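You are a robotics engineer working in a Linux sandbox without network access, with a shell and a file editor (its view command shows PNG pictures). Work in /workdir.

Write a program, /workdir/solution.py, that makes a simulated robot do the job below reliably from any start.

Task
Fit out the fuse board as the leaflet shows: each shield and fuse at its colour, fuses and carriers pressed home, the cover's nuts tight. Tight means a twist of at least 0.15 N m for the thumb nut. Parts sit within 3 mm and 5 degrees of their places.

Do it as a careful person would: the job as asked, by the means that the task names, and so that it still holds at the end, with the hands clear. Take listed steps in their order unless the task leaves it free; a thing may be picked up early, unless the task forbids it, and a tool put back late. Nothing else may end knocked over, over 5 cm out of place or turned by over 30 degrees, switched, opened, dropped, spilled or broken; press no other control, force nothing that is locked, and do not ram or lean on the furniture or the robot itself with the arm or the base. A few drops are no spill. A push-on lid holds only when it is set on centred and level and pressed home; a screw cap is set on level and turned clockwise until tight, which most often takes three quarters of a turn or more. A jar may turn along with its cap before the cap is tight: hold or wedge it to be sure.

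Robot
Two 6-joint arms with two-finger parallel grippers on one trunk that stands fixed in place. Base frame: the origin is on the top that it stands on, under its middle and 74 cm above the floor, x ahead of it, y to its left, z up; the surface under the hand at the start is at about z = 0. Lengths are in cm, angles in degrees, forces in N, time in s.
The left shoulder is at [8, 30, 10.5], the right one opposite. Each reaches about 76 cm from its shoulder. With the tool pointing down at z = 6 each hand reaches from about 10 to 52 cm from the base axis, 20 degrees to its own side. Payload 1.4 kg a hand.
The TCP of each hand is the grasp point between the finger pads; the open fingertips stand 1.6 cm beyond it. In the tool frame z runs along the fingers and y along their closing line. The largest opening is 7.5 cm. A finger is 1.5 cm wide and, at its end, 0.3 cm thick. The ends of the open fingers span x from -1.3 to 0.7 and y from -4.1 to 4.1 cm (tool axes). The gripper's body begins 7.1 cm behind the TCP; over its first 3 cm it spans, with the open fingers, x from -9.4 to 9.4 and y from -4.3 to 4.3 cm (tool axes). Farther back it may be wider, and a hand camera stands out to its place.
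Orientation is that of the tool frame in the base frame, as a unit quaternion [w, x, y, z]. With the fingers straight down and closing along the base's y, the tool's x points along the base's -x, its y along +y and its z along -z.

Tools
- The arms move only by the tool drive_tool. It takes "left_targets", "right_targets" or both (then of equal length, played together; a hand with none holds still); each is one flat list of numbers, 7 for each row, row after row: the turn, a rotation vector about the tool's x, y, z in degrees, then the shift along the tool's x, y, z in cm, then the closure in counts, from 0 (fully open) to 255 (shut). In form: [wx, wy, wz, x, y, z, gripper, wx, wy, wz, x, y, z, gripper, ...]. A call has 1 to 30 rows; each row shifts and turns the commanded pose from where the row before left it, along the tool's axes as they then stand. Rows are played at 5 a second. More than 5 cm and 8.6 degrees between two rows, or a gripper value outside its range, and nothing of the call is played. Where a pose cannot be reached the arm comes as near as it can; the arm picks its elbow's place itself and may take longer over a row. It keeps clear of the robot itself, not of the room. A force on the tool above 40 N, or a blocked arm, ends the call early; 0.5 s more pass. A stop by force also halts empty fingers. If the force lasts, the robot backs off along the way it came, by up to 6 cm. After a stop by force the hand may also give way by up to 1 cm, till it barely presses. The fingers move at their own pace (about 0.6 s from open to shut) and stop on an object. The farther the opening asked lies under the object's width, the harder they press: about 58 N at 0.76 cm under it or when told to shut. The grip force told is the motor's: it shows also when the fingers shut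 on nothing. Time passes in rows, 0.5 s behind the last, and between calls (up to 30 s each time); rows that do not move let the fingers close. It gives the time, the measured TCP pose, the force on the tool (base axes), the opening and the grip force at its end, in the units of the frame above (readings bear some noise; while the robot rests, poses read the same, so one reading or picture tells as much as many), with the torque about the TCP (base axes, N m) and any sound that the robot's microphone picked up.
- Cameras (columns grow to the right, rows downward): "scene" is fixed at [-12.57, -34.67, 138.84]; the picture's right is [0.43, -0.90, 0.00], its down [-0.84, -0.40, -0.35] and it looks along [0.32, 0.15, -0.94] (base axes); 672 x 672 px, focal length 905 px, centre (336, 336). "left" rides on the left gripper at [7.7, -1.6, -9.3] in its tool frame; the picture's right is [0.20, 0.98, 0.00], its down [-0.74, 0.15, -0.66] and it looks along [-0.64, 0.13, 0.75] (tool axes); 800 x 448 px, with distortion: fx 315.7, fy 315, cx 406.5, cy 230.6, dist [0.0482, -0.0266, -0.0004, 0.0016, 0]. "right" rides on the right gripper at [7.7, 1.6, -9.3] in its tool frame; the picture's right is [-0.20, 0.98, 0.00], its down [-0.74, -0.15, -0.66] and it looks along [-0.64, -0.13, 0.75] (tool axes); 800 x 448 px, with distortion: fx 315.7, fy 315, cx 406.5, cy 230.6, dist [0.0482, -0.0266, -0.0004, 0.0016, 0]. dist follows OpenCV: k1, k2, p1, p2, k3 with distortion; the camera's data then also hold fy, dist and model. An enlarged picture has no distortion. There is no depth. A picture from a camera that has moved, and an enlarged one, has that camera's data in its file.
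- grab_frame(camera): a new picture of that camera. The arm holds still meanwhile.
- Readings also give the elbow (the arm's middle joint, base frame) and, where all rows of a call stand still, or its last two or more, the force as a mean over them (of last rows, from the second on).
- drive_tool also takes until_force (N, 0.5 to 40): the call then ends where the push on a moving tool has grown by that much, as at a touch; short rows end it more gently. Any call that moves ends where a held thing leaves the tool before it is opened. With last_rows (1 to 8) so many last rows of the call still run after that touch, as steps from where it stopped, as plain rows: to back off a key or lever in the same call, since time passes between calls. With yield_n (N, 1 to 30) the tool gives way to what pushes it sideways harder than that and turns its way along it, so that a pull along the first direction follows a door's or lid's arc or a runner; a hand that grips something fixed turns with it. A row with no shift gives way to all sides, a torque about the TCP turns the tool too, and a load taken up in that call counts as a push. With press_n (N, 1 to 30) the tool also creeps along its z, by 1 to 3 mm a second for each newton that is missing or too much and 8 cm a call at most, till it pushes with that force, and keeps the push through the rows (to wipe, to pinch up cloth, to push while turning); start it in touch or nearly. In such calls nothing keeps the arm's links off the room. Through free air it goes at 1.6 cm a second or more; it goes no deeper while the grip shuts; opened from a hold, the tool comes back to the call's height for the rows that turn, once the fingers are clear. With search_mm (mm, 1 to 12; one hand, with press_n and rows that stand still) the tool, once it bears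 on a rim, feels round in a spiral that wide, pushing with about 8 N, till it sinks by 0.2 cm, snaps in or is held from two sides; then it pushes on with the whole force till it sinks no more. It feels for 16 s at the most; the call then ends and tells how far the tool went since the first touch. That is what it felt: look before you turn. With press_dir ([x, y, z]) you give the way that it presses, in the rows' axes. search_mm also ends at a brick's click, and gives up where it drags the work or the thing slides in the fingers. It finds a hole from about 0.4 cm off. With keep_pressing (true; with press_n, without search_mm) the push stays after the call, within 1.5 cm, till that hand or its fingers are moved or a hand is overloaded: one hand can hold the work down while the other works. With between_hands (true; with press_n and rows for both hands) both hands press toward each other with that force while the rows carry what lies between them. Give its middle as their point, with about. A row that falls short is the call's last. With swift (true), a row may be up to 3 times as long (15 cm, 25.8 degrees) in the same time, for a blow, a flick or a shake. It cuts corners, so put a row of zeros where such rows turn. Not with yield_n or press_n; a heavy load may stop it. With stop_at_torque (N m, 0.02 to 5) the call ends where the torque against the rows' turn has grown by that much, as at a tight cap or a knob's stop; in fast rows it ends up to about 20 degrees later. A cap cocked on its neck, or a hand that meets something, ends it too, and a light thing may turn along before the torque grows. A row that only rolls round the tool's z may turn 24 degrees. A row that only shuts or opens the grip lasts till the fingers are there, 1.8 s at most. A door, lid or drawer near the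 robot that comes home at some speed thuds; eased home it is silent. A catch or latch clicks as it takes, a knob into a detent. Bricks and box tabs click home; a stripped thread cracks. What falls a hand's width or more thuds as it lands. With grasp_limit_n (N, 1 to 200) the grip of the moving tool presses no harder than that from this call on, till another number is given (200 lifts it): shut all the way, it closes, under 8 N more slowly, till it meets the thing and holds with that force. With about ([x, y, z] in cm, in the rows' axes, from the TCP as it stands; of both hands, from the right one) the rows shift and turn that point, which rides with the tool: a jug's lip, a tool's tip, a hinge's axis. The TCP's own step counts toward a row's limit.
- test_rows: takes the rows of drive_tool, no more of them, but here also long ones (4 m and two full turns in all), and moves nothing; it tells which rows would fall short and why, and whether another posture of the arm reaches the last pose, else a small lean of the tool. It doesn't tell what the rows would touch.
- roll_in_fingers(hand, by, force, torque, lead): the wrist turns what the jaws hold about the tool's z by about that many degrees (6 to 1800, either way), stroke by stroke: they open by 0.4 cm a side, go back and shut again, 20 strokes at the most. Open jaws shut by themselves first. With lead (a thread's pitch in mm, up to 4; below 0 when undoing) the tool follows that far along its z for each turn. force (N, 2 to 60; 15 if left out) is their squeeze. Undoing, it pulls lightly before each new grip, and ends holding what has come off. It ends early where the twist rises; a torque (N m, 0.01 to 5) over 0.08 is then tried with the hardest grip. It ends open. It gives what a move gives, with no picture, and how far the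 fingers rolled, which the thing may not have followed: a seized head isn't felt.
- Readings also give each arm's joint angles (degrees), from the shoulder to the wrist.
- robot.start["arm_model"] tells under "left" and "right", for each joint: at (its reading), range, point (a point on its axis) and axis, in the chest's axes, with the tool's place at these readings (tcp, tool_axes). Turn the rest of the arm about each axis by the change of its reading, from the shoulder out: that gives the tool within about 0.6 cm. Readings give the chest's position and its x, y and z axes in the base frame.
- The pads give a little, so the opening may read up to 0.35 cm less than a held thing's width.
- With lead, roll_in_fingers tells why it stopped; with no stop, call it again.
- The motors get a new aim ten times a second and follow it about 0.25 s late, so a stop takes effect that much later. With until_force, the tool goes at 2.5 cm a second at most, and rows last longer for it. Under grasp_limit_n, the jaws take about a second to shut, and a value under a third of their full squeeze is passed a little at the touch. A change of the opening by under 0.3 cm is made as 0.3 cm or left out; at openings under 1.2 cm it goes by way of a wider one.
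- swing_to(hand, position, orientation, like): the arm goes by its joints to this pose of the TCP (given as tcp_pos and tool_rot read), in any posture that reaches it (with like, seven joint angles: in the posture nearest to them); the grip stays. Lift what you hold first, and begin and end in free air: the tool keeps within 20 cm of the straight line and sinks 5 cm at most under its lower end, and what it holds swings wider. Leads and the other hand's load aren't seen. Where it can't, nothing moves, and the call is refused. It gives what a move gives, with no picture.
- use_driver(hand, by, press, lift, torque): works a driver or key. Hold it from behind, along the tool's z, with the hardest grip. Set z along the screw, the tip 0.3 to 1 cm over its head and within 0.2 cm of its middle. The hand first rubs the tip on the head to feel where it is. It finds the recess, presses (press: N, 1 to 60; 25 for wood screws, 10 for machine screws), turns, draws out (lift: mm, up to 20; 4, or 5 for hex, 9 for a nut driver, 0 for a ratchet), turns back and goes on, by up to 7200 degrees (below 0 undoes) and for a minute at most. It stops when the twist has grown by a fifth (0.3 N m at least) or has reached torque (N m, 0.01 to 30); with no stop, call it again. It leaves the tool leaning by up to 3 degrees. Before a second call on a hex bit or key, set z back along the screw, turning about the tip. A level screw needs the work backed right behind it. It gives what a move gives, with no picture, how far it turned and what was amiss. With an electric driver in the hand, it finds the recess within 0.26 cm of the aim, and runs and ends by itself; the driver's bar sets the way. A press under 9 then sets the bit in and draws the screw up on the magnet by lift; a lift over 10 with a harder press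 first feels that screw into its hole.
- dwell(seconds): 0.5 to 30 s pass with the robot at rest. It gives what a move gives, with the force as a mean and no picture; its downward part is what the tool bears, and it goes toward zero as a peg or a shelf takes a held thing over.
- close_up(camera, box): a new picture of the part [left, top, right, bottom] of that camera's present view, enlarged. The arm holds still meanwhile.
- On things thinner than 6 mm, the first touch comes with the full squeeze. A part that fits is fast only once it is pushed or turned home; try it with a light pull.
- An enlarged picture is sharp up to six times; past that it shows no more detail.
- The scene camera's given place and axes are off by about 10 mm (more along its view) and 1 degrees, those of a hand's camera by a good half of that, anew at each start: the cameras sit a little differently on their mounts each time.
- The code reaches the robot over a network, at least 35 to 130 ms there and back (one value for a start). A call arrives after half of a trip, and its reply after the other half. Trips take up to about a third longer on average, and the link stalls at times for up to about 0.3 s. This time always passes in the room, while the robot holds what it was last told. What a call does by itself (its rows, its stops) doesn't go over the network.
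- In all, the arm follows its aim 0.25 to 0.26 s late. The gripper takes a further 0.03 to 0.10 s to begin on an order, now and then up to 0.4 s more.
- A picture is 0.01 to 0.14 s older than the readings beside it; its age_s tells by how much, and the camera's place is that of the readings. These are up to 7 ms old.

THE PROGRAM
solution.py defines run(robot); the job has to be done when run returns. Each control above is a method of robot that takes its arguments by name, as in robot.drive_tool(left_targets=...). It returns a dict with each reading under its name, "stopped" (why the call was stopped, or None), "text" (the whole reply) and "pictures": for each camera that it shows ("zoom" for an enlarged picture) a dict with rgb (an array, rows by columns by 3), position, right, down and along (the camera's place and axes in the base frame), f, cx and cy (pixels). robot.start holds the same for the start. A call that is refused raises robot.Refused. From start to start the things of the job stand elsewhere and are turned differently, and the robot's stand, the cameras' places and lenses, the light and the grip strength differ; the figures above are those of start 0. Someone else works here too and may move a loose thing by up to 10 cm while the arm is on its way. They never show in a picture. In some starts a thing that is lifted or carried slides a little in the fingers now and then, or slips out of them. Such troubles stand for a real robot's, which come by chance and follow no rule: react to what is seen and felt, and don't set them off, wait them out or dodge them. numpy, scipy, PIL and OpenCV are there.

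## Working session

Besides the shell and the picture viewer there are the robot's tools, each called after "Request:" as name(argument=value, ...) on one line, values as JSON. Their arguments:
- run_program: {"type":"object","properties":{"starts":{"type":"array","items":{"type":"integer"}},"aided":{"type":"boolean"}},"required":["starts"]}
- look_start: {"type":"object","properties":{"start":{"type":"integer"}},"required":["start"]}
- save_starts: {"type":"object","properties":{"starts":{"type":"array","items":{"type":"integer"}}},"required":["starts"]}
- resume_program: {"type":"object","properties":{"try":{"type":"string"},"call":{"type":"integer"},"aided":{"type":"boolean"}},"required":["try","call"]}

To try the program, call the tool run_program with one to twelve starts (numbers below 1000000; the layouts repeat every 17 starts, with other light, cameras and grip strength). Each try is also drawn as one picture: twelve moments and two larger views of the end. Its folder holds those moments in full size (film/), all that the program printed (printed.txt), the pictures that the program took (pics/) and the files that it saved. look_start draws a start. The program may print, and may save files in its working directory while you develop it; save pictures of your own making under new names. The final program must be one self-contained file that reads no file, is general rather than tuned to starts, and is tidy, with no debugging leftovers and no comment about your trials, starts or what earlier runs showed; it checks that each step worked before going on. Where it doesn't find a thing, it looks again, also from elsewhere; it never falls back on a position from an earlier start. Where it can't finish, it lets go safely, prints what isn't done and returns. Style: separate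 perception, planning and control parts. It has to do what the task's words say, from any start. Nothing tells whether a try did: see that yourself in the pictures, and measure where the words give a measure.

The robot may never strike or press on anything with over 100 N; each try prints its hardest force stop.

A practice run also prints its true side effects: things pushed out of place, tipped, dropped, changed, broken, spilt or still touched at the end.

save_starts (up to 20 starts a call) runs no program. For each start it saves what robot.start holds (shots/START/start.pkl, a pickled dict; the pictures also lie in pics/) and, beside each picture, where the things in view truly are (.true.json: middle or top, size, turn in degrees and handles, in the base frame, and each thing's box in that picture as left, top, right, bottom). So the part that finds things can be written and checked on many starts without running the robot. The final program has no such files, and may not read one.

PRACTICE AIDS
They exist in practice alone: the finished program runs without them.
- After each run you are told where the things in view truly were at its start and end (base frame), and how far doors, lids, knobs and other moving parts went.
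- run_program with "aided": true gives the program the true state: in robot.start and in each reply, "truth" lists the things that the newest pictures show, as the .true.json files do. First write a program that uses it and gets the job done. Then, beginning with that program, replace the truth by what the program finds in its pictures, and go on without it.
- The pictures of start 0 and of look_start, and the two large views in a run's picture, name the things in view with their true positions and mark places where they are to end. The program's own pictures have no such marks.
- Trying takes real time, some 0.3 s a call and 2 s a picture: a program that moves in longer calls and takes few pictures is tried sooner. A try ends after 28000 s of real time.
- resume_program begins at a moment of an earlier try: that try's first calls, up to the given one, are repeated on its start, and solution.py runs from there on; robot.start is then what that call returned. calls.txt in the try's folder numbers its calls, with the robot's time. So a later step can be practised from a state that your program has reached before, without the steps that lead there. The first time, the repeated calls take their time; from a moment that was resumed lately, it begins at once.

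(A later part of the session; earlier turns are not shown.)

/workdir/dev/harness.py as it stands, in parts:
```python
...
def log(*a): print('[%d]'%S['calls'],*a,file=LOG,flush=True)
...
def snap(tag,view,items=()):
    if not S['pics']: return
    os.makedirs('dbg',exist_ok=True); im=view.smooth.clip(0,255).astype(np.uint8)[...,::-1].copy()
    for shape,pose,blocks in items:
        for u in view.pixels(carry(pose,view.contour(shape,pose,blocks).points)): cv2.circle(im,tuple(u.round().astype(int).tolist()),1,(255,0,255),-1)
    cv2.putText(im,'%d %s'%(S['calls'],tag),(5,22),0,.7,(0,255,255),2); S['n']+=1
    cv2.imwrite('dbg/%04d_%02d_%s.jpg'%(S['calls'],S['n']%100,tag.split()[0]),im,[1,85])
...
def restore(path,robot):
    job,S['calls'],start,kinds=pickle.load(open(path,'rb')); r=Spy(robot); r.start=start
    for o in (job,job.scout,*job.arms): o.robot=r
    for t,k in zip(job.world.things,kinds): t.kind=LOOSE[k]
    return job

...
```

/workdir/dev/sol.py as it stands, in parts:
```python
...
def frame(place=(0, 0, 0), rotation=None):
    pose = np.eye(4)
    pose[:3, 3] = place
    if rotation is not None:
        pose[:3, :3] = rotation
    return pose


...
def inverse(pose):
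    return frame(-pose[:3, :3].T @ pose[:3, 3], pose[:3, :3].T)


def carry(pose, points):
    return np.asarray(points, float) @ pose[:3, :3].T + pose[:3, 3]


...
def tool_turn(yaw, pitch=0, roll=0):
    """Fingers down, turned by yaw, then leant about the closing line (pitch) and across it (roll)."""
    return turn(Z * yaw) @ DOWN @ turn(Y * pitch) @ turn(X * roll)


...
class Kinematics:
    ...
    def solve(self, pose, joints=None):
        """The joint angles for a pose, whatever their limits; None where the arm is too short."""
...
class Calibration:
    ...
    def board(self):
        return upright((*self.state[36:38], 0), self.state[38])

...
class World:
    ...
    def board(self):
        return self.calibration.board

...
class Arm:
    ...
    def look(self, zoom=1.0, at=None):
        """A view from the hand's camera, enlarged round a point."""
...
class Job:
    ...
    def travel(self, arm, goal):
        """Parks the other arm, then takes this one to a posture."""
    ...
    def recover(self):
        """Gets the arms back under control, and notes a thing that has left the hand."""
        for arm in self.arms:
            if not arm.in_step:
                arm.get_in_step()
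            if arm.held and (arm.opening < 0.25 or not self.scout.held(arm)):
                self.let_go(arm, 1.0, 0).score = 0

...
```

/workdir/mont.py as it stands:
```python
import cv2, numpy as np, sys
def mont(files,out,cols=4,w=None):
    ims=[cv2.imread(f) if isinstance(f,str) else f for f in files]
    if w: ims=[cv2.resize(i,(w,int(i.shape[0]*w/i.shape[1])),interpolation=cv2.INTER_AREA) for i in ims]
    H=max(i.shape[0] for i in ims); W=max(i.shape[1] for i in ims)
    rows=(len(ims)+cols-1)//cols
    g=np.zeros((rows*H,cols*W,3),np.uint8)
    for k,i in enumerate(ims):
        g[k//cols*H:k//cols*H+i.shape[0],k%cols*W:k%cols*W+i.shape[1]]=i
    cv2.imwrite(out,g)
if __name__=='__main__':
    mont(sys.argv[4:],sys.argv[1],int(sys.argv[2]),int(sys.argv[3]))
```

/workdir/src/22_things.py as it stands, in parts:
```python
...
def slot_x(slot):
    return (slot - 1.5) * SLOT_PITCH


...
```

```bash
cd /workdir && cat src/30_vision.py src/32_calibration.py src/34_detect.py
```

```text
# ======================================================================================
# Perception
# ======================================================================================

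Fit = namedtuple("Fit", "pose spread score")
Edges = namedtuple("Edges", "view points normals targets weights found")


def spread_of(*deviations):
    return np.diag(np.square(np.array(deviations, float)))


def camera_pose(picture):
    return frame(picture["position"], squared_up(np.column_stack([picture[k] for k in ("right", "down", "along")])))


class View:
    """A picture without distortion, with the place of its camera and the bodies that stand in its way."""

    def __init__(self, rgb, focal, centre, pose, blocks=()):
        self.smooth = cv2.GaussianBlur(rgb.astype(np.float32), (0, 0), 0.8)
        self.log = np.log(self.smooth + 8)
        self.size = np.array(rgb.shape[1::-1])
        self.focal, self.centre = focal, np.array(centre) - 0.5
        self.pose, self.blocks = pose, list(blocks)

    @property
    def eye(self):
        return self.pose[:3, 3]

    def local(self, points):
        return (np.asarray(points, float) - self.eye) @ self.pose[:3, :3]

    def project(self, local):
        return local[..., :2] * (self.focal / np.maximum(local[..., 2:], 1e-3)) + self.centre.astype(local.dtype)

    def pixels(self, points):
        return self.project(self.local(points))

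    def scale(self, point):
        """Pixels to a cm at a point."""
        return self.focal / max(self.local(point)[2], 2.0)

    def ground(self, pixel, height):
        """The point at a height that shows at a pixel; far away where the pixel looks above it."""
        ray = self.pose[:3, :3] @ np.r_[(pixel - self.centre) / self.focal, 1]
        return self.eye + ray * (height - self.eye[2]) / min(ray[2], -0.02)

    def shows(self, points, blocks=(), border=3):
        pixels = self.pixels(points)
        shown = ((pixels > border) & (pixels < self.size - 1 - border)).all(1) & (self.local(points)[:, 2] > 2)
        shown[shown] = ~hidden(self.blocks + list(blocks), self.eye, points[shown], 0.03)
        return shown

    def sample(self, image, pixels):
        pixels = pixels.astype(np.float32)
        return cv2.remap(image, pixels[..., 0], pixels[..., 1], cv2.INTER_LINEAR, borderMode=cv2.BORDER_REPLICATE)

    def contour(self, shape, pose, blocks=()):
        """The samples of a shape that show in this picture, in the shape's frame."""
        outline = shape.outline(carry(inverse(pose), self.eye))
        shown = self.shows(carry(pose, outline.points), blocks)
        return Outline(*(column[shown] for column in outline))

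    def rates(self, pose, points, normals):
        """Pixels that points of a thing move along normals with each shift and turn of the thing."""
        local = self.local(carry(pose, points))
        depth = local[:, 2:]
        rate = np.hstack([normals / depth, -dot(normals, local[:, :2])[:, None] / depth ** 2]) * self.focal
        rate = rate @ self.pose[:3, :3].T @ pose[:3, :3]
        return np.hstack([rate, np.radians(np.cross(points, rate))])


def find_edges(view, shape, pose, reach, blocks):
    """Looks across a shape's contour, reach pixels each way, for the edges of the picture."""
    index, points, outward = view.contour(shape, pose, blocks)
    if len(index) == 0:
        return None
    pixels = view.pixels(carry(pose, points))
    tangents = unit(view.pixels(carry(pose, points + 0.01 * shape.along[index])) - pixels)
    normals = tangents[:, ::-1] * (1, -1)
    normals *= np.where(dot(normals, view.pixels(carry(pose, points + 0.01 * outward)) - pixels) < 0, -1, 1)[:, None]
    offsets = np.arange(-reach - 1, reach + 2)
    lines = pixels[:, None] + normals[:, None] * offsets[:, None]
    colours = sum(view.sample(view.smooth, lines + tangents[:, None] * side) for side in (-1.5, 0, 1.5)) / 3
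    change, step, offsets = (colours[:, :-2] - colours[:, 2:]) / 2, shape.step[index], offsets[1:-1]
    strength = np.where(step.any(1)[:, None], dot(change, step[:, None]), np.linalg.norm(change, axis=2))
    shaded = (step.min(1) > 0.55)[:, None]    # in shade, white may be darker than what lies behind it
    strength = np.maximum(strength, -0.7 * strength * shaded)
    middle = strength[:, 1:-1]
    peaks = np.where((middle > strength[:, :-2]) & (middle >= strength[:, 2:]), middle, 0)
    best = np.argmax(np.sqrt(np.maximum(peaks, 0)) * np.exp(-0.5 * (offsets[1:-1] / reach) ** 2), axis=1)
    rows = np.arange(len(index))
    before, peak, after = (strength[rows, best + k] for k in range(3))
    shift = offsets[best + 1] + np.clip(0.5 * (before - after) / np.minimum(before - 2 * peak + after, -1e-6), -1, 1)
    found = peaks[rows, best] > 2.5
    return Edges(view, points, normals, pixels + normals * shift[:, None], shape.weight[index],
                 found * np.clip(peak / 8, 0, 1))


def misses(edges, pose):
    return dot(edges.targets - edges.view.pixels(carry(pose, edges.points)), edges.normals)


def fit(views, shape, guess, spread, reach, blocks=(), start=None):
    """Lays a shape onto the edges in some pictures.

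    The guess may be off as the covariance spread says; edges are sought within reach cm of it. The
    score is the share of the contour that an edge bears out.
    """
    pose, prior = guess if start is None else start, np.linalg.inv(spread)
    scales = [view.scale(pose[:3, 3]) for view in views]
    reaches = [reach]
    while reaches[-1] * max(scales) > 4:
        reaches.append(reaches[-1] * 0.6)
    for reach in reaches + reaches[-1:]:
        spans = [max(3, round(reach * scale)) for scale in scales]
        seen = [(find_edges(view, shape, pose, span, blocks), span) for view, span in zip(views, spans)]
        seen = [(edges, span) for edges, span in seen if edges]
        if not seen:
            return Fit(guess, spread, 0.0)
        for lap in range(4):
            matrix, pull = prior.copy(), -prior @ step_between(guess, pose)
            for edges, span in seen:
                miss, rates = misses(edges, pose), edges.view.rates(pose, edges.points, edges.normals)
                slack = max(0.8, span * 0.5 * 0.6 ** lap)
                weights = edges.weights * edges.found / (1 + (miss / slack) ** 2) ** 2 / slack ** 2
                matrix += rates.T @ (rates * weights[:, None])
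                pull += rates.T @ (weights * miss)
            pose = stepped(pose, np.linalg.solve(matrix, pull))
    agreed = total = 0
    for edges, _ in seen:
        close = np.abs(misses(edges, pose)) < max(1.0, 0.03 * edges.view.scale(pose[:3, 3]))
        agreed += edges.weights @ (close & (edges.found > 0))
        total += edges.weights.sum()
    step = step_between(guess, pose)
    likely = step @ prior @ step < 60
    return Fit(pose, np.linalg.inv(matrix), likely * agreed / (total + 3))


def scan(view, shape, poses, radius, blocks=(), grain=0.15, normal=Z):
    """Slides a shape from each pose over the plane with the given normal, within radius cm.

    Gives (contrast, pose) for the place where the colours inside and outside its contour differ most
    in the expected way, the best first.
    """
    results = []
    for pose in poses:
        index, points, outward = view.contour(shape, pose, blocks)
        known = shape.step[index].any(1)
        if known.sum() < 8:
            continue
        index, points, outward = index[known], carry(pose, points[known]), outward[known] @ pose[:3, :3].T
        place = pose[:3, 3]
        gap = max(grain, 1.5 / view.scale(place))
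        span = np.arange(-math.ceil(radius / gap / 1.2), math.ceil(radius / gap / 1.2) + 1) * gap * 1.2
        shifts = grid(span, span) @ circle(normal, 4)[:2]
        slides = (shifts @ view.pose[:3, :3]).astype(np.float32)[:, None]
        inner, outer = (view.sample(view.log, view.project(view.local(points + outward * side).astype(np.float32) + slides))
                        for side in (-gap, gap))
        weights = shape.weight[index]
        contrast = np.tanh(dot(inner - outer, shape.step[index]) / 0.25) @ weights / (weights.sum() + 6)
        best = np.argmax(contrast)
        results.append((contrast[best], shifted(pose, shifts[best])))
    return sorted(results, key=lambda result: -result[0])


def locate(views, shape, poses, radius, spread, blocks=(), tries=2, grain=0.15, normal=Z):
    """Scans the first picture from some poses and fits the shape at the best places."""
    fits = [fit(views, shape, pose, spread, 2 * grain, blocks)
            for contrast, pose in scan(views[0], shape, poses, radius, blocks, grain, normal)[:tries] if contrast > 0.2]
    return max(fits, key=lambda found: found.score, default=Fit(poses[0], spread, 0.0))


def camera_doubt(camera, pose, size):
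    """The covariance of where a thing seems to be, seen by a camera whose mount is off by about size."""
    between = inverse(pose) @ camera
    rotation, place = between[:3, :3], between[:3, 3]
    effect = np.block([[rotation, np.radians(np.cross(place, rotation.T).T)], [np.zeros((3, 3)), rotation]])
    return effect @ spread_of(0.7, 0.7, 1.6, 0.8, 0.8, 0.8) @ effect.T * size ** 2


def find_mount(shots, nominal):
    """A hand camera's true pose in the tool frame, from (view, opening) pairs that show the fingers."""
    first, opening = shots[0]
    for view, _ in shots:
        view.pose, view.blocks = np.eye(4), []
    tool = inverse(nominal)
    spread = camera_doubt(np.eye(4), tool, 0.6)
    starts = [shifted(tool, Z * depth) for depth in np.arange(-2.4, 2.5, 0.4)]
    start = locate([first], finger_shape(opening), starts, 1.6, spread, tries=3, grain=0.1).pose
    scores = []
    for view, opening in shots:
        tool, spread, score = fit([view], finger_shape(opening), tool, spread, 0.12, start=start)
        start = tool
        scores.append(score)
    return inverse(tool), min(scores)


class Calibration:
    """How far the arms' true joint angles lie from their readings, and where the board stands.

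    Each joint has an offset, gives way under the arm's weight and trails by its play when it moves.
    A Kalman filter learns these from things that are seen to lie flat and from the board.
    """

    SLOTS = {"left": slice(0, 18), "right": slice(18, 36)}

    def __init__(self):
        mean = [0, 0, 0, 0, 0, 0] + [0, 0.3, 0.5, 1.8, 0, 0] + [0.15, 0.05, 0.05, 0.05, 0.05, 0.05]
        deviation = [1, 1, 1.2, 2.5, 2, 2] + [0, 0.5, 0.7, 1.5, 1.2, 0] + [0.05] * 6
        self.state = np.array(mean * 2 + [0, 0, 0], float)
        self.spread = spread_of(*deviation * 2, 4, 4, 6)
        self.board_known = False

    @property
    def board(self):
        return upright((*self.state[36:38], 0), self.state[38])

    def set_board(self, pose):
        self.state[36:] = *pose[:2, 3], bearing(pose[:3, 0])
        self.board_known = True

    @staticmethod
    def terms(kin, joints, heading):
        return np.hstack([np.eye(6), np.diag(kin.loads(joints)), -np.diag(heading)])

    def bend(self, side, kin, joints, heading):
        return self.terms(kin, joints, heading) @ self.state[self.SLOTS[side]]

    def learn(self, side, kin, joints, heading, seen, height=None):
        """Takes in a fit of the board or, with a height, of a thing that lies flat at that height."""
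        place, rotation = seen.pose[:3, 3], seen.pose[:3, :3]
        rates = np.zeros((6, len(self.state)))
        jacobian = kin.jacobian(joints + self.bend(side, kin, joints, heading), place)[1]
        rates[:, self.SLOTS[side]] = jacobian @ self.terms(kin, joints, heading)
        if height is None:
            rates[[0, 1, 5], [36, 37, 38]] = -1
            error, rows = np.r_[place - self.board[:3, 3], turn_of(rotation @ self.board[:3, :3].T)], slice(6)
        else:
            up = rotation[:, 2] * np.sign(rotation[2, 2])
            error, rows = np.r_[0, 0, place[2] - height, np.degrees(np.cross(Z, up))], slice(2, 5)
        axes = np.kron(np.eye(2), rotation)
        noise = 4 * axes @ seen.spread @ axes.T + spread_of(0.06, 0.06, 0.08, 0.2, 0.2, 0.2)
        rates, error, noise = rates[rows], error[rows], noise[rows, rows]
        drift = np.zeros(len(self.state))
        drift[self.SLOTS[side]][:6] = 0.03 ** 2
        spread = self.spread + np.diag(drift)
        surprise = np.linalg.inv(rates @ spread @ rates.T + noise)
        if error @ surprise @ error > 60:
            return False
        gain = spread @ rates.T @ surprise
        self.state = self.state - gain @ error
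        self.spread = spread - gain @ rates @ spread
        return True


CELL = 0.2
TABLE = ((0.0, 68.0), (-88.0, 88.0))


def ramp(value, low, high):
    return np.clip((value - low) / (high - low), 0, 1)


def stitch(whole, tiles):
    """One sharp view from a whole picture and from enlargements of its parts, given row by row."""
    count, size = len(tiles), whole["rgb"].shape[0]
    part, rows = size // count, []
    for j, row in enumerate(tiles):
        rows.append([])
        for i, tile in enumerate(row):
            small = cv2.resize(tile["rgb"], (part, part), interpolation=cv2.INTER_AREA) + 1.0
            ratio = (whole["rgb"][j * part:(j + 1) * part, i * part:(i + 1) * part] + 1.0) / small
            rows[-1].append(tile["rgb"] * np.median(ratio, axis=(0, 1)).astype(np.float32))
    first = tiles[0][0]
    rgb = np.vstack([np.hstack(row) for row in rows])
    return View(rgb, first["f"], (first["cx"], first["cy"]), camera_pose(first))


class Plan:
    """A view laid flat onto a level plane, with how much each cell of it shows of each colour."""

    def __init__(self, view, height, around=None, radius=None):
        self.view, self.height = view, height
        limits = np.array(TABLE)
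        if around is not None:
            limits = np.clip(np.array(around)[:2, None] + (-radius, radius), limits[:, :1] - 8, limits[:, 1:])
        self.xs, self.ys = (np.arange(low, high + CELL, CELL) for low, high in limits)
        points = np.stack(np.broadcast_arrays(self.xs[:, None], self.ys[None, :], height), axis=-1)
        local = view.local(points)
        pixels = view.project(local)
        self.shown = (local[..., 2] > 2) & ((pixels > 0) & (pixels < view.size - 1)).all(-1)
        log = view.sample(view.log, pixels)
        light, red, blue = log.mean(-1), log[..., 0] - log[..., 1], log[..., 2] - log[..., 1]
        grey = self.shown & (np.abs(red) < 0.22) & (np.abs(blue) < 0.25)
        if grey.sum() > 100:
            grey &= light > np.percentile(light[grey], 75) - 0.5
            red, blue = red - np.median(red[grey]), blue - np.median(blue[grey])
            grey &= np.hypot(red, blue) < 0.08
        lighter = light - self.surroundings(light, grey)
        self.colours = {
            "white": ramp(lighter, 0.05, 0.2) * ramp(np.hypot(red, blue), 0.2, 0.12),
            "blue": ramp(blue - red, 0.35, 0.6),
            "red": ramp(red, 0.55, 0.8),
            "green": ramp(-red, 0.2, 0.4) * ramp(-blue, 0.0, 0.15),
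            "cream": ramp(-blue, 0.07, 0.14) * ramp(-blue, 0.55, 0.45) * ramp(np.abs(red), 0.2, 0.13),
            "brass": ramp(-blue, 0.45, 0.65) * ramp(red, 0.55, 0.45) * ramp(red, 0.0, 0.1),
            "wood": ramp(-blue, 0.2, 0.35) * ramp(red, 0.1, 0.18) * ramp(red, 0.5, 0.4),
            "brown": ramp(red, 0.08, 0.2) * ramp(-lighter, 0.25, 0.5),
            "dark": ramp(-lighter, 0.2, 0.5) * ramp(red, 0.02, 0.1)}

    @staticmethod
    def surroundings(light, grey):
        """How light the bare table is round each cell."""
        weight = grey.astype(np.float32)
        mean = (light * weight).sum() / (weight.sum() + 1e-3)
        return (blur(light * weight, 3.0) + 0.02 * mean) / (blur(weight, 3.0) + 0.02)

    def covers(self, place, reach, blocks):
        """Whether all within reach of a place shows clearly."""
        corners = place + grid((-reach, reach), (-reach, reach), [0])
        within = (corners[:, :2] > (self.xs[0], self.ys[0])).all() and (corners[:, :2] < (self.xs[-1], self.ys[-1])).all()
        return within and self.view.scale(place) > 11 and self.view.shows(corners, blocks, 12).all()

    def spots(self, colour, size, least, most):
        """Places where a patch of the colour, about size cm across, stands out; the clearest first."""
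        share = (self.colours[colour] * self.shown).astype(np.float32)
        response = blur(share, 0.35 * size) - blur(share, 0.9 * size)
        window = np.ones((2 * round(0.3 * size / CELL) + 1,) * 2, np.uint8)
        rows, columns = np.nonzero((response == cv2.dilate(response, window)) & (response > least))
        order = np.argsort(-response[rows, columns])[:most]
        return np.c_[self.xs[rows[order]], self.ys[columns[order]], np.full(len(order), self.height)]


def blur(image, size):
    """A plan blurred over size cm."""
    shrink = max(1, int(size / CELL / 3))
    small = cv2.resize(image, None, fx=1 / shrink, fy=1 / shrink, interpolation=cv2.INTER_AREA)
    small = cv2.GaussianBlur(small, (0, 0), size / CELL / shrink)
    return cv2.resize(small, image.shape[::-1], interpolation=cv2.INTER_CUBIC)


# How to seek each family: size of its patch of colour, least response, yaws to try, radius and grain of the scan,
# and the score that is enough.
Search = namedtuple("Search", "size least yaws radius grain enough")
SEARCHES = {
    "board": Search(16, 0.08, range(-135, -44, 5), 6.0, 0.35, 0.33),
    "rest": Search(8, 0.08, range(0, 180, 8), 4.0, 0.3, 0.55),
    "cover": Search(12, 0.025, range(0, 180, 5), 5.0, 0.25, 0.55),
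    "carrier": Search(4, 0.1, range(0, 180, 12), 1.5, 0.18, 0.65),
    "shield": Search(4.5, 0.05, range(0, 180, 12), 1.5, 0.15, 0.62),
    "nut": Search(2.2, 0.1, [0], 0.8, 0.12, 0.4),
    "fuse": Search(1.6, 0.04, range(0, 180, 15), 0.5, 0.1, 0.58)}
ROUGHLY_FLAT = spread_of(1, 1, 1, 3, 3, 10)
ANY_SLOPE = spread_of(1, 1, 1.2, 15, 1, 15)


def lying_poses(kind, spot):
    return [upright((*spot[:2], kind.height), yaw) for yaw in SEARCHES[kind.family].yaws]


def leaning_poses(spot):
    return [frame(spot, turn(Z * yaw) @ turn(X * tilt)) for tilt in (30, 60) for yaw in range(0, 360, 24)]


def identify(view, kind, spot, blocks):
    """The best fit of a kind of thing near a spot."""
    search = SEARCHES[kind.family]
    if kind is not BOARD:
        spot = view.ground(view.pixels(spot), kind.height)
    spread = ANY_SLOPE if kind.family == "fuse" else ROUGHLY_FLAT
    found = locate([view], kind.shape, lying_poses(kind, spot), search.radius, spread, blocks, 2, search.grain)
    if kind.family == "fuse" and kind.colour != "white" and found.score < 0.7:
        other = locate([view], kind.shape, leaning_poses(spot), search.radius, spread, blocks, 3, search.grain)
        found = max(found, other, key=lambda each: each.score)
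    return found


def detect(plan, kind, blocks, taken=()):
    """Fits of a kind of thing wherever its colour shows in a plan, the best first.

    Blocks are bodies that hide it; taken are bodies whose colour is already accounted for.
    """
    search, view, fits = SEARCHES[kind.family], plan.view, []
    spots = plan.spots(kind.colour, search.size, search.least, 200)
    for spot in spots[view.shows(spots, list(blocks) + list(taken))][:kind.count + 7]:
        if all(norm(spot[:2] - found.pose[:2, 3]) > kind.half[:2].min() for found in fits):
            found = identify(view, kind, spot, blocks)
            if found.score > search.enough:
                fits.append(found)
    fits.sort(key=lambda found: -found.score)
    return [found for k, found in enumerate(fits)
            if all(norm(found.pose[:2, 3] - other.pose[:2, 3]) > kind.half[:2].min() for other in fits[:k])]


def find_leaflet(view, board):
    """The leaflet stands somewhere behind the board and faces the robot."""
    poses = [upright((58, board[1, 3] + aside, 0), yaw) for yaw in range(-120, -59, 4) for aside in (-20, 0, 20)]
    return locate([view], LEAFLET.shape, poses, 13, spread_of(2, 2, 0.3, 1, 1, 4), BOARD.shape.bodies(board), 4, 0.6)
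```

```bash
cd /workdir && cat src/24_kinematics.py | head -90; cat dev/harness.py; cat dev/e_4.py; cat build.py; ls runs | tail -5; ls runs/021_start30
```

```text
JOINTS = [0, 1, 3, 4, 5, 6]
STIFFNESS = np.radians([80, 80, 80, 10, 10, 10])    # N m for each degree that a joint trails its aim


class Kinematics:
    """The nominal chain of one arm, as robot.start tells it."""

    def __init__(self, start, side):
        model, chest = start["arm_model"][side], np.array(start["chest position"])
        self.home = np.array(model["at"])[JOINTS]
        self.limits = np.array(model["range"])[JOINTS]
        self.points = np.array(model["point"])[JOINTS] + chest
        self.axes = unit(np.array(model["axis"])[JOINTS])
        self.tool = frame(np.array(model["tcp"]) + chest, squared_up(np.array(model["tool_axes"]).T))
        self.foot = self.points[0] * (1, 1, 0)

    def chain(self, joints):
        """The tool's pose, and a point on and the direction of each joint's axis."""
        rotation, shift, points, axes = np.eye(3), np.zeros(3), [], []
        for point, axis, angle in zip(self.points, self.axes, joints - self.home):
            points.append(rotation @ point + shift)
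            axes.append(rotation @ axis)
            rotation = rotation @ turn(axis * angle)
            shift = points[-1] - rotation @ point
        return frame(shift, rotation) @ self.tool, np.array(points), np.array(axes)

    def pose(self, joints):
        return self.chain(joints)[0]

    def jacobian(self, joints, point=None):
        """The tool's pose, and how a point that rides on it shifts and turns with each joint."""
        pose, points, axes = self.chain(joints)
        lever = (pose[:3, 3] if point is None else point) - points
        return pose, np.vstack([np.radians(np.cross(axes, lever)).T, axes.T])

    def solve(self, pose, joints=None):
        """The joint angles for a pose, whatever their limits; None where the arm is too short."""
        if joints is None:
            azimuth = bearing(carry(pose, (-4.4, 0, -16.5)) - self.foot)
            roll = wrap(bearing(pose[:3, 1]) - 90 - azimuth)
            joints = np.array([azimuth * self.axes[0, 2], 25, 85, 70, 90, roll * self.axes[5, 2]])
        for _ in range(16):
            now, jacobian = self.jacobian(joints)
            turning = np.degrees(cv2.Rodrigues(pose[:3, :3] @ now[:3, :3].T)[0].ravel())
            error = np.r_[pose[:3, 3] - now[:3, 3], turning]
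            if np.abs(error).max() < 2e-3:
                return joints
            step = np.linalg.solve(jacobian.T @ jacobian + 1e-5 * np.eye(6), jacobian.T @ error)
            joints = joints + step * min(1, 30 / np.abs(step).max())
        return None

    def margin(self, joints):
        """Degrees to the nearest joint limit, counting a stretched elbow as one."""
        if joints is None:
            return -90.0
        return min((joints - self.limits[:, 0]).min(), (self.limits[:, 1] - joints).min(), joints[2] - 22)

    def loads(self, joints):
        """The arm's own weight as a torque on each joint, in rough units."""
        pose, points, axes = self.chain(joints)
        masses = [((points[1] + points[2]) / 2, 1.0, 1), ((points[2] + points[3]) / 2, 1.0, 2),
                  (points[4], 0.5, 3), ((points[5] + pose[:3, 3]) / 2, 0.7, 5)]
        loads = np.zeros(6)
        for place, mass, last in masses:
            loads[:last + 1] += mass * dot(np.cross(place - points, -Z), axes)[:last + 1] / 30
        return loads


    def stand(self):
        """The arm's foot plate and column."""
        return [Solid.box(self.foot - (3.8, 10.3, 0), self.foot + (3.8, 10.3, 0.4)),
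                Solid.rod(self.foot, self.foot + Z * 14, 4.6)]

    def links(self, joints):
        """Bodies round the upper arm, the forearm and the wrist."""
        points = self.chain(joints)[1]
        ends = [(points[1], points[2], 4.6), (points[2], points[3], 5.5), (points[3], points[5], 6.0)]
        return [Solid.rod(start - unit(end - start) * 3, end + unit(end - start) * 4, size) for start, end, size in ends]


POLE = [Solid.rod((0, 0, 0), (0, 0, 12), 6.0), Solid.rod((0, 0, 0), (0, 0, 60), 3.2)]
import sol, os, pickle, time, sys
from sol import *
np.set_printoptions(precision=2,suppress=True,linewidth=220)
S=dict(n=0,calls=0,truth=None,robot=None,last=None,pics=True)
LOG=open('log.txt','a')
def log(*a): print('[%d]'%S['calls'],*a,file=LOG,flush=True)
class Spy:
    def __init__(s,r): s.r=r; s.start=r.start; s.Refused=r.Refused
    def __getattr__(s,n):
        f=getattr(s.r,n)
        def g(**k):
            o=f(**k); S['calls']+=1; S['last']=o
            if o.get('truth') is not None: S['truth']=o['truth']
            if o.get('sound') or o.get('stopped'): log('   ..',n,'sound:',o.get('sound'),'stopped:',o.get('stopped'))
            elif any(w in o['text'] for w in('click','thud','crack','sound')): log('   ..',n,[l for l in o['text'].split('\n') if any(w in l for w in('click','thud','crack','sound'))])
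            return o
        return g
FITS=[]
_fit=sol.fit
def fit_(views,shape,*a,**k):
    f=_fit(views,shape,*a,**k); FITS.append((views,shape,f,k.get('blocks',a[3] if len(a)>3 else ()),[v.pose for v in views])); return f
sol.fit=fit_
def snap(tag,view,items=()):
    if not S['pics']: return
    os.makedirs('dbg',exist_ok=True); im=view.smooth.clip(0,255).astype(np.uint8)[...,::-1].copy()
    for shape,pose,blocks in items:
        for u in view.pixels(carry(pose,view.contour(shape,pose,blocks).points)): cv2.circle(im,tuple(u.round().astype(int).tolist()),1,(255,0,255),-1)
    cv2.putText(im,'%d %s'%(S['calls'],tag),(5,22),0,.7,(0,255,255),2); S['n']+=1
    cv2.imwrite('dbg/%04d_%02d_%s.jpg'%(S['calls'],S['n']%100,tag.split()[0]),im,[1,85])
def wrap_scout(name):
    f=getattr(Scout,name)
    def g(self,arm,*a,**k):
        FITS.clear()
        try: return f(self,arm,*a,**k)
        finally:
            if FITS:
                views,shape,b,blocks,poses=max(FITS,key=lambda x:x[2].score)
                for v,p in zip(views,poses):
                    keep=v.pose; v.pose=p; snap('%s %.2f'%(name,b.score),v,[(shape,b.pose,blocks)]); v.pose=keep
                extra=''
                with open('fits.pkl','ab') as fh: pickle.dump((name,S['calls'],arm.side,next((k.name for k in LOOSE+[BOARD] if k.shape is shape),None),[(cv2.imencode('.png',v.raw)[1],v.focal,v.centre+.5,p,v.blocks) for v,p in zip(views,poses)],b,blocks,arm.tool,arm.opening),fh)
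                if name=='board': extra='off %s'%step_between(self.world.board,views[0].pose@inverse(poses[0])@b.pose)+' B %s'%self.world.calibration.state[36:]
                if name=='held': extra='grip %s w %.2f'%(np.r_[inverse(arm.hold)[:3,3],turn_of(DOWN.T@inverse(arm.hold)[:3,:3])],arm.opening)
                log('  ',name,arm.side[0],'%.2f'%b.score,b.pose[:3,3],'slope %.1f'%slope(b.pose),'yaw %.1f'%bearing(b.pose[:3,0]),extra)
    setattr(Scout,name,g)
for n in('board','thing','held'): wrap_scout(n)
def true(name,near=None):
    tt=[t for t in S['truth'] or [] if t['name']==name]
    if near is not None and tt: tt=[min(tt,key=lambda t:norm(np.array(t['centre'])-near))]
    return [(t['centre'],t.get('yaw',t.get('turn')),t['size']) for t in tt]
NAME=lambda k:{'shield':k.colour+' fuse shield','fuse':k.colour+' cartridge fuse','carrier':'fuse carrier','cover':'fuse cover','nut':'thumb nut','rest':'fuse rest'}[k.family]
def checkpoint(job,tag):
    keep=job.robot
    for o in (job,job.scout,*job.arms): o.robot=None
    pickle.dump((job,S['calls'],keep.start,[LOOSE.index(t.kind) for t in job.world.things]),open('cp_%s.pkl'%tag,'wb'))
    for o in (job,job.scout,*job.arms): o.robot=keep
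    log('checkpoint',tag)
def restore(path,robot):
    job,S['calls'],start,kinds=pickle.load(open(path,'rb')); r=Spy(robot); r.start=start
    for o in (job,job.scout,*job.arms): o.robot=r
    for t,k in zip(job.world.things,kinds): t.kind=LOOSE[k]
    return job

sol.print=lambda *a: log('!!',*a)
_obs=World.observe
def obs(self,view,*a,**k):
    before={t:(t.place.copy(),t.score) for t in self.things}; t0=time.time(); _obs(self,view,*a,**k)
    ch=['%s %s %.2f'%(t.kind.name,t.place.round(1).tolist(),t.score) for t in self.loose() if t not in before or norm(before[t][0]-t.place)>1 or abs(before[t][1]-t.score)>.3]
    snap('observe',view,[(t.kind.shape,t.pose,()) for t in self.known()]); log('   observe %.1fs'%(time.time()-t0),'; '.join(ch))
World.observe=obs
_choose=Planner.choose
def choose(self,*a):
    t,m=_choose(self,*a); log('   choose',t.kind.name,t.place,m.arm.side,'cost %.1f'%m.cost,'open %.1f'%m.opening,'skew',m.grip.skew,'lean %.0f'%(180-slope(t.pose@m.grip.pose)),'direct' if m.goal is not None else 'relay'); return t,m
Planner.choose=choose

_vi=View.__init__
def vi(self,rgb,*a,**k): _vi(self,rgb,*a,**k); self.raw=rgb
View.__init__=vi
from harness import *
def run(robot):
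    job=Job(Spy(robot)); job.survey(); W=job.world; P=job.planner; checkpoint(job,'survey')
    for seat in seats()[:8]:
        log('==',seat.name); r=seat.kind.half[0]; nm=NAME(seat.kind)
        arm,home=job.ready(seat); thing=arm.held; pose=job.line_up(arm,seat,home,seat.entry); spot=carry(W.board,home[:3,3])
        if seat.kind.family=='shield':
            log('>> stays',arm.lower(raised(pose,-.1),.6),arm.force); job.let_go(arm,.8,3.5); thing.home=home; W.filled[seat.name]=thing; checkpoint(job,seat.name.replace(' ','')); continue
        seen=pose@arm.hold
        log('>> stays',arm.lower(pose,.25),arm.force); snap('touch',arm.look(3,spot)); log('>> true',true(nm))
        job.let_go(arm,.6,1.3+r); thing.home=home; snap('laid',arm.look(3,spot)); log('>> true',true(nm))
        arm.open_to(0); tip=frame(seen[:3,3]+Z*r-pose[:3,2]*FINGERTIP,pose[:3,:3])
        arm.glide(raised(tip,1.5)); arm.settle(raised(tip,1.5)); log('>> stays',arm.lower(tip,.25),arm.force); snap('tip',arm.look(3,spot))
        for f in (4,8,12,18,25):
            arm.press(-Z*f); log('>> press',f,'at',arm.tool[:3,3]-tip[:3,3],'F',arm.force,'w',arm.opening)
        snap('pressed',arm.look(3,spot))
        arm.press(-Z*0); log('>> at',arm.tool[:3,3]-tip[:3,3],'F',arm.force)
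        arm.glide(raised(arm.tool,3)); arm.open_to(4); snap('after',arm.look(3,spot)); log('>> true',true(nm),spot); W.filled[seat.name]=thing
    checkpoint(job,'fuses')
import glob,sys
parts=sorted(glob.glob('/workdir/src/*.py'))
text='\n'.join(open(p).read().rstrip('\n')+'\n' for p in parts)
open('/workdir/dev/sol.py','w').write(text)
if len(sys.argv)>1:
    if sys.argv[1]=='final': open('/workdir/solution.py','w').write(text)
    else: open('/workdir/solution.py','w').write("import sys; sys.path.insert(0,'/workdir/dev')\n"+open(f'/workdir/dev/{sys.argv[1]}.py').read()+'''
_run=run
def run(robot):
    import traceback
    try: _run(robot)
    except Exception as e:
        print('CRASH',repr(e),[(f.name,f.lineno) for f in traceback.extract_tb(e.__traceback__)[-4:]])
''')
017_start30
018_start30
019_start30
020_start30
021_start30
calls.txt
cp_blueshield.pkl
cp_fuses.pkl
cp_greenshield.pkl
cp_redshield.pkl
cp_survey.pkl
cp_whiteshield.pkl
dbg
film
film.png
fits.pkl
log.txt
pics
printed.txt
solution.py
```

```bash
cd /workdir && grep -n '>>\|==\|\.\.\|!!' runs/021_start30/log.txt | sed -n 1,80p | cut -c1-190; sed -n '355,368p' runs/021_start30/calls.txt | cut -c1-260; ls runs/021_start30/dbg | grep -i 'touch\|laid'
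```

```text
10:[56] == white shield
20:[90] >> stays 0.217620317094946 [ 1.5 -0.3  3.3]
22:[92] == blue shield
35:[137] >> stays 0.15396144867302652 [ 0.9 -0.2  4. ]
37:[139] == red shield
50:[177] >> stays 0.12156663059261685 [0.3 0.  2.9]
52:[179] == green shield
66:[220] >> stays 2.9860930921991713 [ 1.1 -0.7  7.1]
68:[222] == white fuse
80:[257] >> stays 0.7832389977534735 [ 0.3 -0.3  3.6]
81:[258] >> true [([32.5, -24.8, 7.2], -97.0, [0.6, 2.3, 0.6])]
82:[261] >> true [([32.5, -24.9, 7.0], -90.0, [0.6, 2.3, 0.6])]
83:[272] >> stays 0.5558601019364495 [ 0.6 -0.1  2.5]
84:[274] >> press 4 at [ 0.09 -0.04  0.42] F [0.84 0.53 6.25] w 0.0
85:[275] >> press 8 at [ 0.1  -0.07  0.22] F [0.21 0.52 8.14] w 0.0
86:[276] >> press 12 at [ 0.1  -0.06  0.02] F [ 0.74  0.72 10.19] w 0.0
87:[277] >> press 18 at [ 0.09 -0.06 -0.03] F [ 0.47  0.52 16.05] w 0.0
88:[278] >> press 25 at [ 0.07 -0.04 -0.12] F [ 0.06  0.74 23.62] w 0.0
89:[280] >> at [-0.03  0.07  0.14] F [1.2  0.37 2.15]
90:[283] >> true [([32.5, -24.9, 6.5], -90.0, [0.6, 2.3, 0.6])] [ 32.32 -24.19   6.37]
91:[283] == blue fuse
114:[361] >> stays 0.5018040209513117 [ 1.6 -1.   9.9]
115:[362] >> true [([32.6, -28.1, 7.4], -84.0, [1.0, 2.6, 1.0])]
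116:[365] >> true [([42.2, -23.9, 0.5], -20.0, [1.0, 2.6, 1.0])]
117:[376] >> stays -0.10728988984784138 [0.1 0.2 0.5]
118:[378] >> press 4 at [-0.12 -0.13 -0.67] F [ 0.71 -0.22  0.74] w 0.0
119:[379] >> press 8 at [-0.15 -0.27 -1.14] F [ 1.28 -0.01  3.72] w 0.0
120:[380] >> press 12 at [-0.15 -0.28 -1.17] F [-0.77 -0.16  5.66] w 0.0
121:[381] >> press 18 at [-0.13 -0.35 -1.22] F [-0.85 -0.15 11.92] w 0.0
122:[382] >> press 25 at [-0.14 -0.31 -1.26] F [-0.43 -0.31 18.64] w 0.0
123:[384] >> at [-0.22 -0.01 -0.86] F [ 0.2   0.27 -1.73]
124:[387] >> true [([42.2, -23.9, 0.5], -20.0, [1.0, 2.6, 1.0])] [ 32.36 -27.59   6.57]
125:[387] == red fuse
139:[432] >> stays 0.5494705894538576 [0.7 0.1 4.9]
140:[433] >> true [([32.5, -31.5, 7.6], -90.0, [1.3, 2.9, 1.2])]
141:[436] >> true [([32.4, -28.6, 6.5], 6.0, [1.3, 2.9, 1.2])]
142:[447] >> stays 0.013137674525099285 [-0.7  0.3  0.5]
143:[449] >> press 4 at [-0.2  -0.09 -0.65] F [-0.14 -0.05  0.24] w 0.0
144:[450] >> press 8 at [-0.35 -0.25 -1.17] F [0.39 0.07 1.31] w 0.0
145:[451] >> press 12 at [-0.38 -0.25 -1.3 ] F [0.5  0.46 4.54] w 0.0
146:[452] >> press 18 at [-0.38 -0.27 -1.41] F [-0.31  0.72  9.35] w 0.0
147:[453] >> press 25 at [-0.39 -0.25 -1.48] F [ 0.24  0.05 16.77] w 0.0
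148:[455] >> at [-0.26  0.11 -0.69] F [ 0.24 -0.04 -1.57]
149:[458] >> true [([32.4, -28.6, 6.5], 6.0, [1.3, 2.9, 1.2])] [ 32.4  -30.98   6.68]
150:[458] == green fuse
162:[498] >> stays 1.528000325538672 [-0.1  0.   2.1]
163:[499] >> true [([32.7, -35.1, 8.4], 89.0, [1.7, 3.5, 1.6])]
164:[502] >> true [([32.7, -35.1, 7.8], 89.0, [1.7, 3.5, 1.6])]
165:[511] >> stays 0.7901760404902074 [-0.3  1.5  4.3]
166:[513] >> press 4 at [-0.12  0.04  0.64] F [-1.53  0.61  6.76] w 0.0
167:[514] >> press 8 at [-0.3   0.09  0.21] F [-0.66  0.19  8.57] w 0.0
168:[515] >> press 12 at [-0.3   0.09  0.17] F [-0.1   0.61 12.75] w 0.0
169:[516] >> press 18 at [-0.31  0.15  0.11] F [-0.6   0.46 18.2 ] w 0.0
170:[517] >> press 25 at [-0.46  0.15 -0.16] F [-0.21  0.15 23.3 ] w 0.0
171:[519] >> at [-0.32 -0.03  0.29] F [-0.9   0.96  2.81]
172:[522] >> true [([32.6, -35.1, 7.3], 89.0, [1.7, 3.5, 1.6])] [ 32.51 -34.35   6.88]
355 440.9 s drive_tool
356 442.1 s drive_tool
357 443.1 s drive_tool
358 444.1 s drive_tool
359 445.1 s drive_tool
360 446.1 s drive_tool
361 447.3 s drive_tool
362 447.4 s close_up
363 448.4 s drive_tool
364 450.0 s drive_tool
365 450.1 s close_up
366 452.1 s drive_tool
367 453.1 s drive_tool
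368 454.1 s drive_tool
0258_76_touch.jpg
0261_77_laid.jpg
0362_02_touch.jpg
0365_03_laid.jpg
0433_22_touch.jpg
0436_23_laid.jpg
0499_40_touch.jpg
0502_41_laid.jpg
```

```bash
cd /workdir && python3 mont.py v/a.png 2 900 runs/021_start30/dbg/0258_76_touch.jpg runs/021_start30/dbg/0362_02_touch.jpg runs/021_start30/dbg/0433_22_touch.jpg runs/021_start30/dbg/0436_23_laid.jpg; sed -n '100,116p;128,141p' runs/021_start30/log.txt | cut -c1-200
```

```text
[317]    held r 0.83 [ 24.18 -10.24   7.06] slope 10.1 yaw -98.9 grip [ -0.02   1.21   1.54  30.33  30.01 -86.22] w 0.92
[324]    choose blue fuse [ 23.77 -10.45   0.61] right cost 0.0 open 4.2 skew 0 lean 1 direct
[327]    observe 0.9s 
[328]    thing r 0.93 [ 24.07 -10.26   0.31] slope 1.1 yaw 80.3 
[328]    choose blue fuse [ 24.03 -10.36   0.52] right cost 0.0 open 4.2 skew 0 lean 0 direct
[330]    observe 1.0s 
[331]    thing r 0.93 [ 24.07 -10.25   0.32] slope 1.1 yaw 80.3 
[333]    thing r 0.93 [ 24.09 -10.23   0.41] slope 0.7 yaw 80.5 
[335]    thing r 0.94 [ 24.07 -10.22   0.42] slope 0.9 yaw 80.4 
[341]    held r 0.95 [ 24.03 -10.19   2.63] slope 4.4 yaw 82.2 grip [0.05 0.07 1.42 1.52 3.77 0.98] w 2.49
[347]    board r 0.71 [ 32.41 -29.35   0.  ] slope 0.2 yaw -89.3 off [ 0.04  0.01 -0.    0.02 -0.18  0.02] B [ 32.38 -29.29 -89.31]
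[348]    held r 0.93 [ 32.34 -27.29   8.86] slope 2.8 yaw -87.0 grip [-0.04  0.11  1.42  4.18  0.    3.11] w 2.49
[352]    board r 0.68 [ 32.33 -29.28   0.01] slope 0.0 yaw -89.3 off [-0.01 -0.03  0.01  0.05 -0.03  0.01] B [ 32.38 -29.29 -89.31]
[353]    held r 0.93 [ 32.44 -27.43   8.61] slope 3.6 yaw -89.5 grip [-0.13  0.11  1.42  3.9  -3.67  3.09] w 2.49
[361] >> stays 0.5018040209513117 [ 1.6 -1.   9.9]
[362] >> true [([32.6, -28.1, 7.4], -84.0, [1.0, 2.6, 1.0])]
[365] >> true [([42.2, -23.9, 0.5], -20.0, [1.0, 2.6, 1.0])]
[393]    thing r 0.88 [21.04  9.04  0.68] slope 1.9 yaw 75.3 
[395]    thing r 0.93 [21.06  9.    0.65] slope 1.0 yaw 74.3 
[397]    thing r 0.91 [21.02  8.96  0.78] slope 1.9 yaw 75.6 
[399]    thing r 0.93 [20.99  8.95  0.76] slope 2.3 yaw 75.4 
[405]    held r 0.92 [20.92  8.88  2.71] slope 3.9 yaw 73.9 grip [ 0.16  0.06  1.36  0.27  3.96 -1.25] w 2.83
[411]    board r 0.74 [ 32.39 -29.34  -0.01] slope 0.3 yaw -89.4 off [ 0.03 -0.   -0.01  0.   -0.29 -0.04] B [ 32.37 -29.29 -89.32]
[412]    held r 0.94 [ 32.39 -30.92   9.59] slope 0.3 yaw -89.2 grip [ 0.06  0.06  1.37  0.39 -0.05 -1.28] w 2.83
[417]    board r 0.74 [ 32.34 -29.28  -0.03] slope 0.3 yaw -89.3 off [-0.01 -0.02 -0.02 -0.03 -0.24  0.03] B [ 32.37 -29.28 -89.32]
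[418]    held r 0.91 [ 32.6  -30.89   9.18] slope 4.4 yaw -87.3 grip [0.11 0.1  1.36 3.69 1.91 1.32] w 2.83
[423]    board r 0.74 [ 32.36 -29.28  -0.  ] slope 0.3 yaw -89.3 off [-0.   -0.01 -0.   -0.06 -0.24  0.01] B [ 32.38 -29.28 -89.32]
[424]    held r 0.88 [ 32.36 -30.95   8.86] slope 5.0 yaw -91.1 grip [ 0.14  0.06  1.36  0.57  3.84 -0.67] w 2.83
[432] >> stays 0.5494705894538576 [0.7 0.1 4.9]
[433] >> true [([32.5, -31.5, 7.6], -90.0, [1.3, 2.9, 1.2])]
[436] >> true [([32.4, -28.6, 6.5], 6.0, [1.3, 2.9, 1.2])]
```

View /workdir/v/a.png

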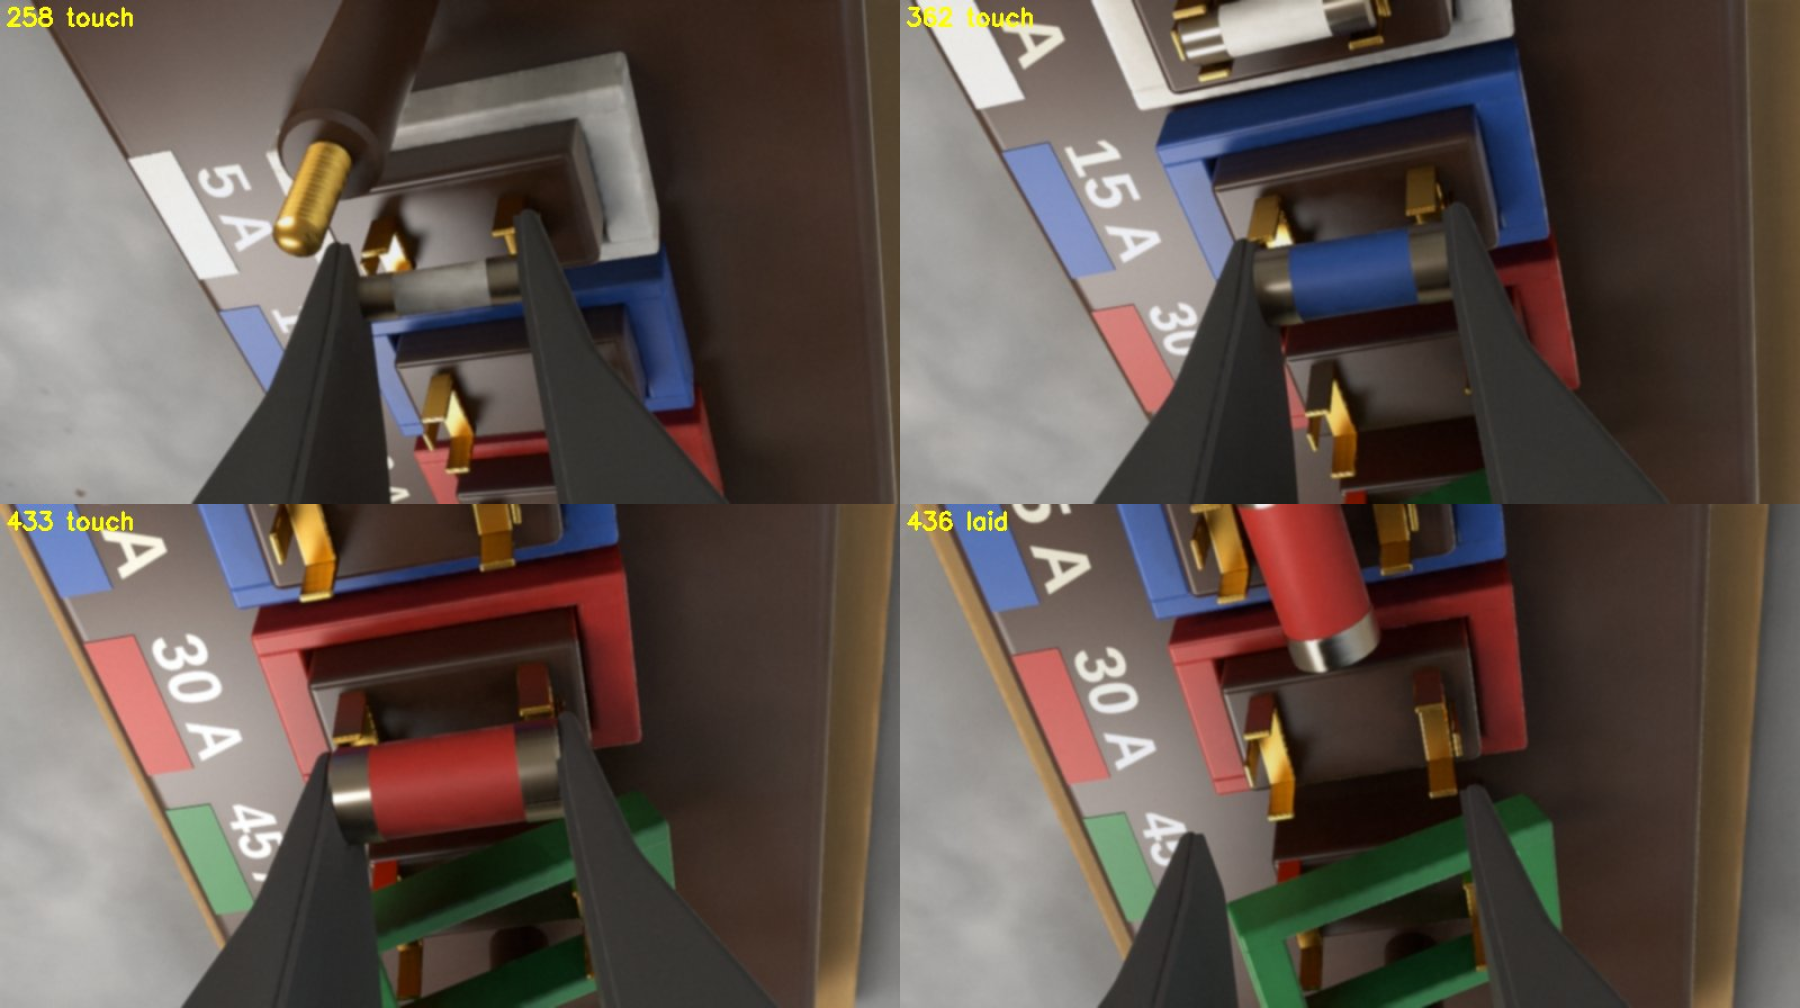

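```bash
cd /workdir && cat > dev/e_5.py <<'E'
from harness import *
def run(robot):
    job=restore('/workdir/runs/021_start30/cp_survey.pkl',robot); W=job.world; arm=job.arms[1]; out=[]
    for tag,at,yaw,pitch in (('a',(slot_x(.5),1.0,9.5),0,-40),('b',(slot_x(2.5),1.0,9.5),0,-40),('c',(slot_x(0),0,9.5),90,-5),('d',(slot_x(1.5),0,9.5),90,-5),('e',(slot_x(2),0,10.5),-90,-25)):
        pose=frame(carry(W.board,at),tool_turn(yaw,pitch))
        try:
            job.travel(arm,arm.kin.solve(pose)); b=job.scout.board(arm,(at[0],0,6))
            for k in range(4):
                if abs(slot_x(k)-at[0])<6:
                    v=arm.look(6,carry(b,(slot_x(k),0,6.7))); out.append((tag,k,v.raw,v.focal,v.centre,inverse(b)@v.pose)); snap('clip%s%d'%(tag,k),v)
        except Setback as e: log(tag,e); job.recover()
    pickle.dump(out,open('clips.pkl','wb'))
E
python3 build.py e_5
```

```text
(no output)
```

Request:
resume_program(try="021_start30", call=56, aided=true)

```text
start 30: the program ran to its end; ended at 95 s after 32 calls; force stops 0; side effects: none; picture: runs/022_start30/film.png
truly, at the start (base frame, cm): white fuse shield middle [34.3, -2.3, 0.5], turned 114.0 degrees; blue fuse shield middle [38.8, -13.6, 0.5], turned -92.0 degrees; red fuse shield middle [44.2, 5.6, 0.5], turned -83.0 degrees; green fuse shield middle [43.0, -3.3, 0.5], turned 97.0 degrees; fuse cover middle [34.9, -62.8, 2.6], turned -91.0 degrees; white cartridge fuse middle [41.7, -8.2, 0.3], turned 40.0 degrees; blue cartridge fuse middle [11.5, -7.9, 0.5], turned 126.0 degrees; red cartridge fuse middle [21.2, 8.4, 0.6], turned 73.0 degrees; green cartridge fuse middle [31.4, -8.0, 0.8], turned -23.0 degrees; fuse carrier middle [12.4, -43.4, 1.6], turned -162.0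 degrees; fuse carrier middle [17.8, -54.8, 1.6], turned -13.0 degrees; fuse carrier middle [24.3, -58.7, 1.6], turned -12.0 degrees; fuse carrier middle [26.5, -73.0, 1.6], turned 113.0 degrees; thumb nut middle [33.1, 22.3, 0.7], turned 140.0 degrees; thumb nut middle [18.4, 13.0, 0.7], turned 28.0 degrees; fuse board leaflet middle [58.6, -38.3, 13.3], turned -107.0 degrees
truly, at the end (base frame, cm): white fuse shield middle [34.3, -2.3, 0.5], turned 114.0 degrees; blue fuse shield middle [38.8, -13.6, 0.5], turned -92.0 degrees; red fuse shield middle [44.2, 5.6, 0.5], turned -83.0 degrees; green fuse shield middle [43.0, -3.3, 0.5], turned 97.0 degrees; fuse cover middle [34.9, -62.8, 2.6], turned -91.0 degrees; white cartridge fuse middle [41.7, -8.2, 0.3], turned 40.0 degrees; blue cartridge fuse middle [11.5, -7.9, 0.5], turned 126.0 degrees; red cartridge fuse middle [21.2, 8.4, 0.6], turned 73.0 degrees; green cartridge fuse middle [31.4, -8.0, 0.8], turned -23.0 degrees; fuse carrier middle [12.4, -43.4, 1.6], turned -162.0 degrees; fuse carrier middle [17.8, -54.8, 1.6], turned -13.0 degrees; fuse carrier middle [24.3, -58.7, 1.6], turned -12.0 degrees; fuse carrier middle [26.5, -73.0, 1.6], turned 113.0 degrees; thumb nut middle [33.1, 22.3, 0.7], turned 140.0 degrees; thumb nut middle [18.4, 13.0, 0.7], turned 28.0 degrees; fuse board leaflet middle [58.6, -38.3, 13.3], turned -107.0 degrees
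```

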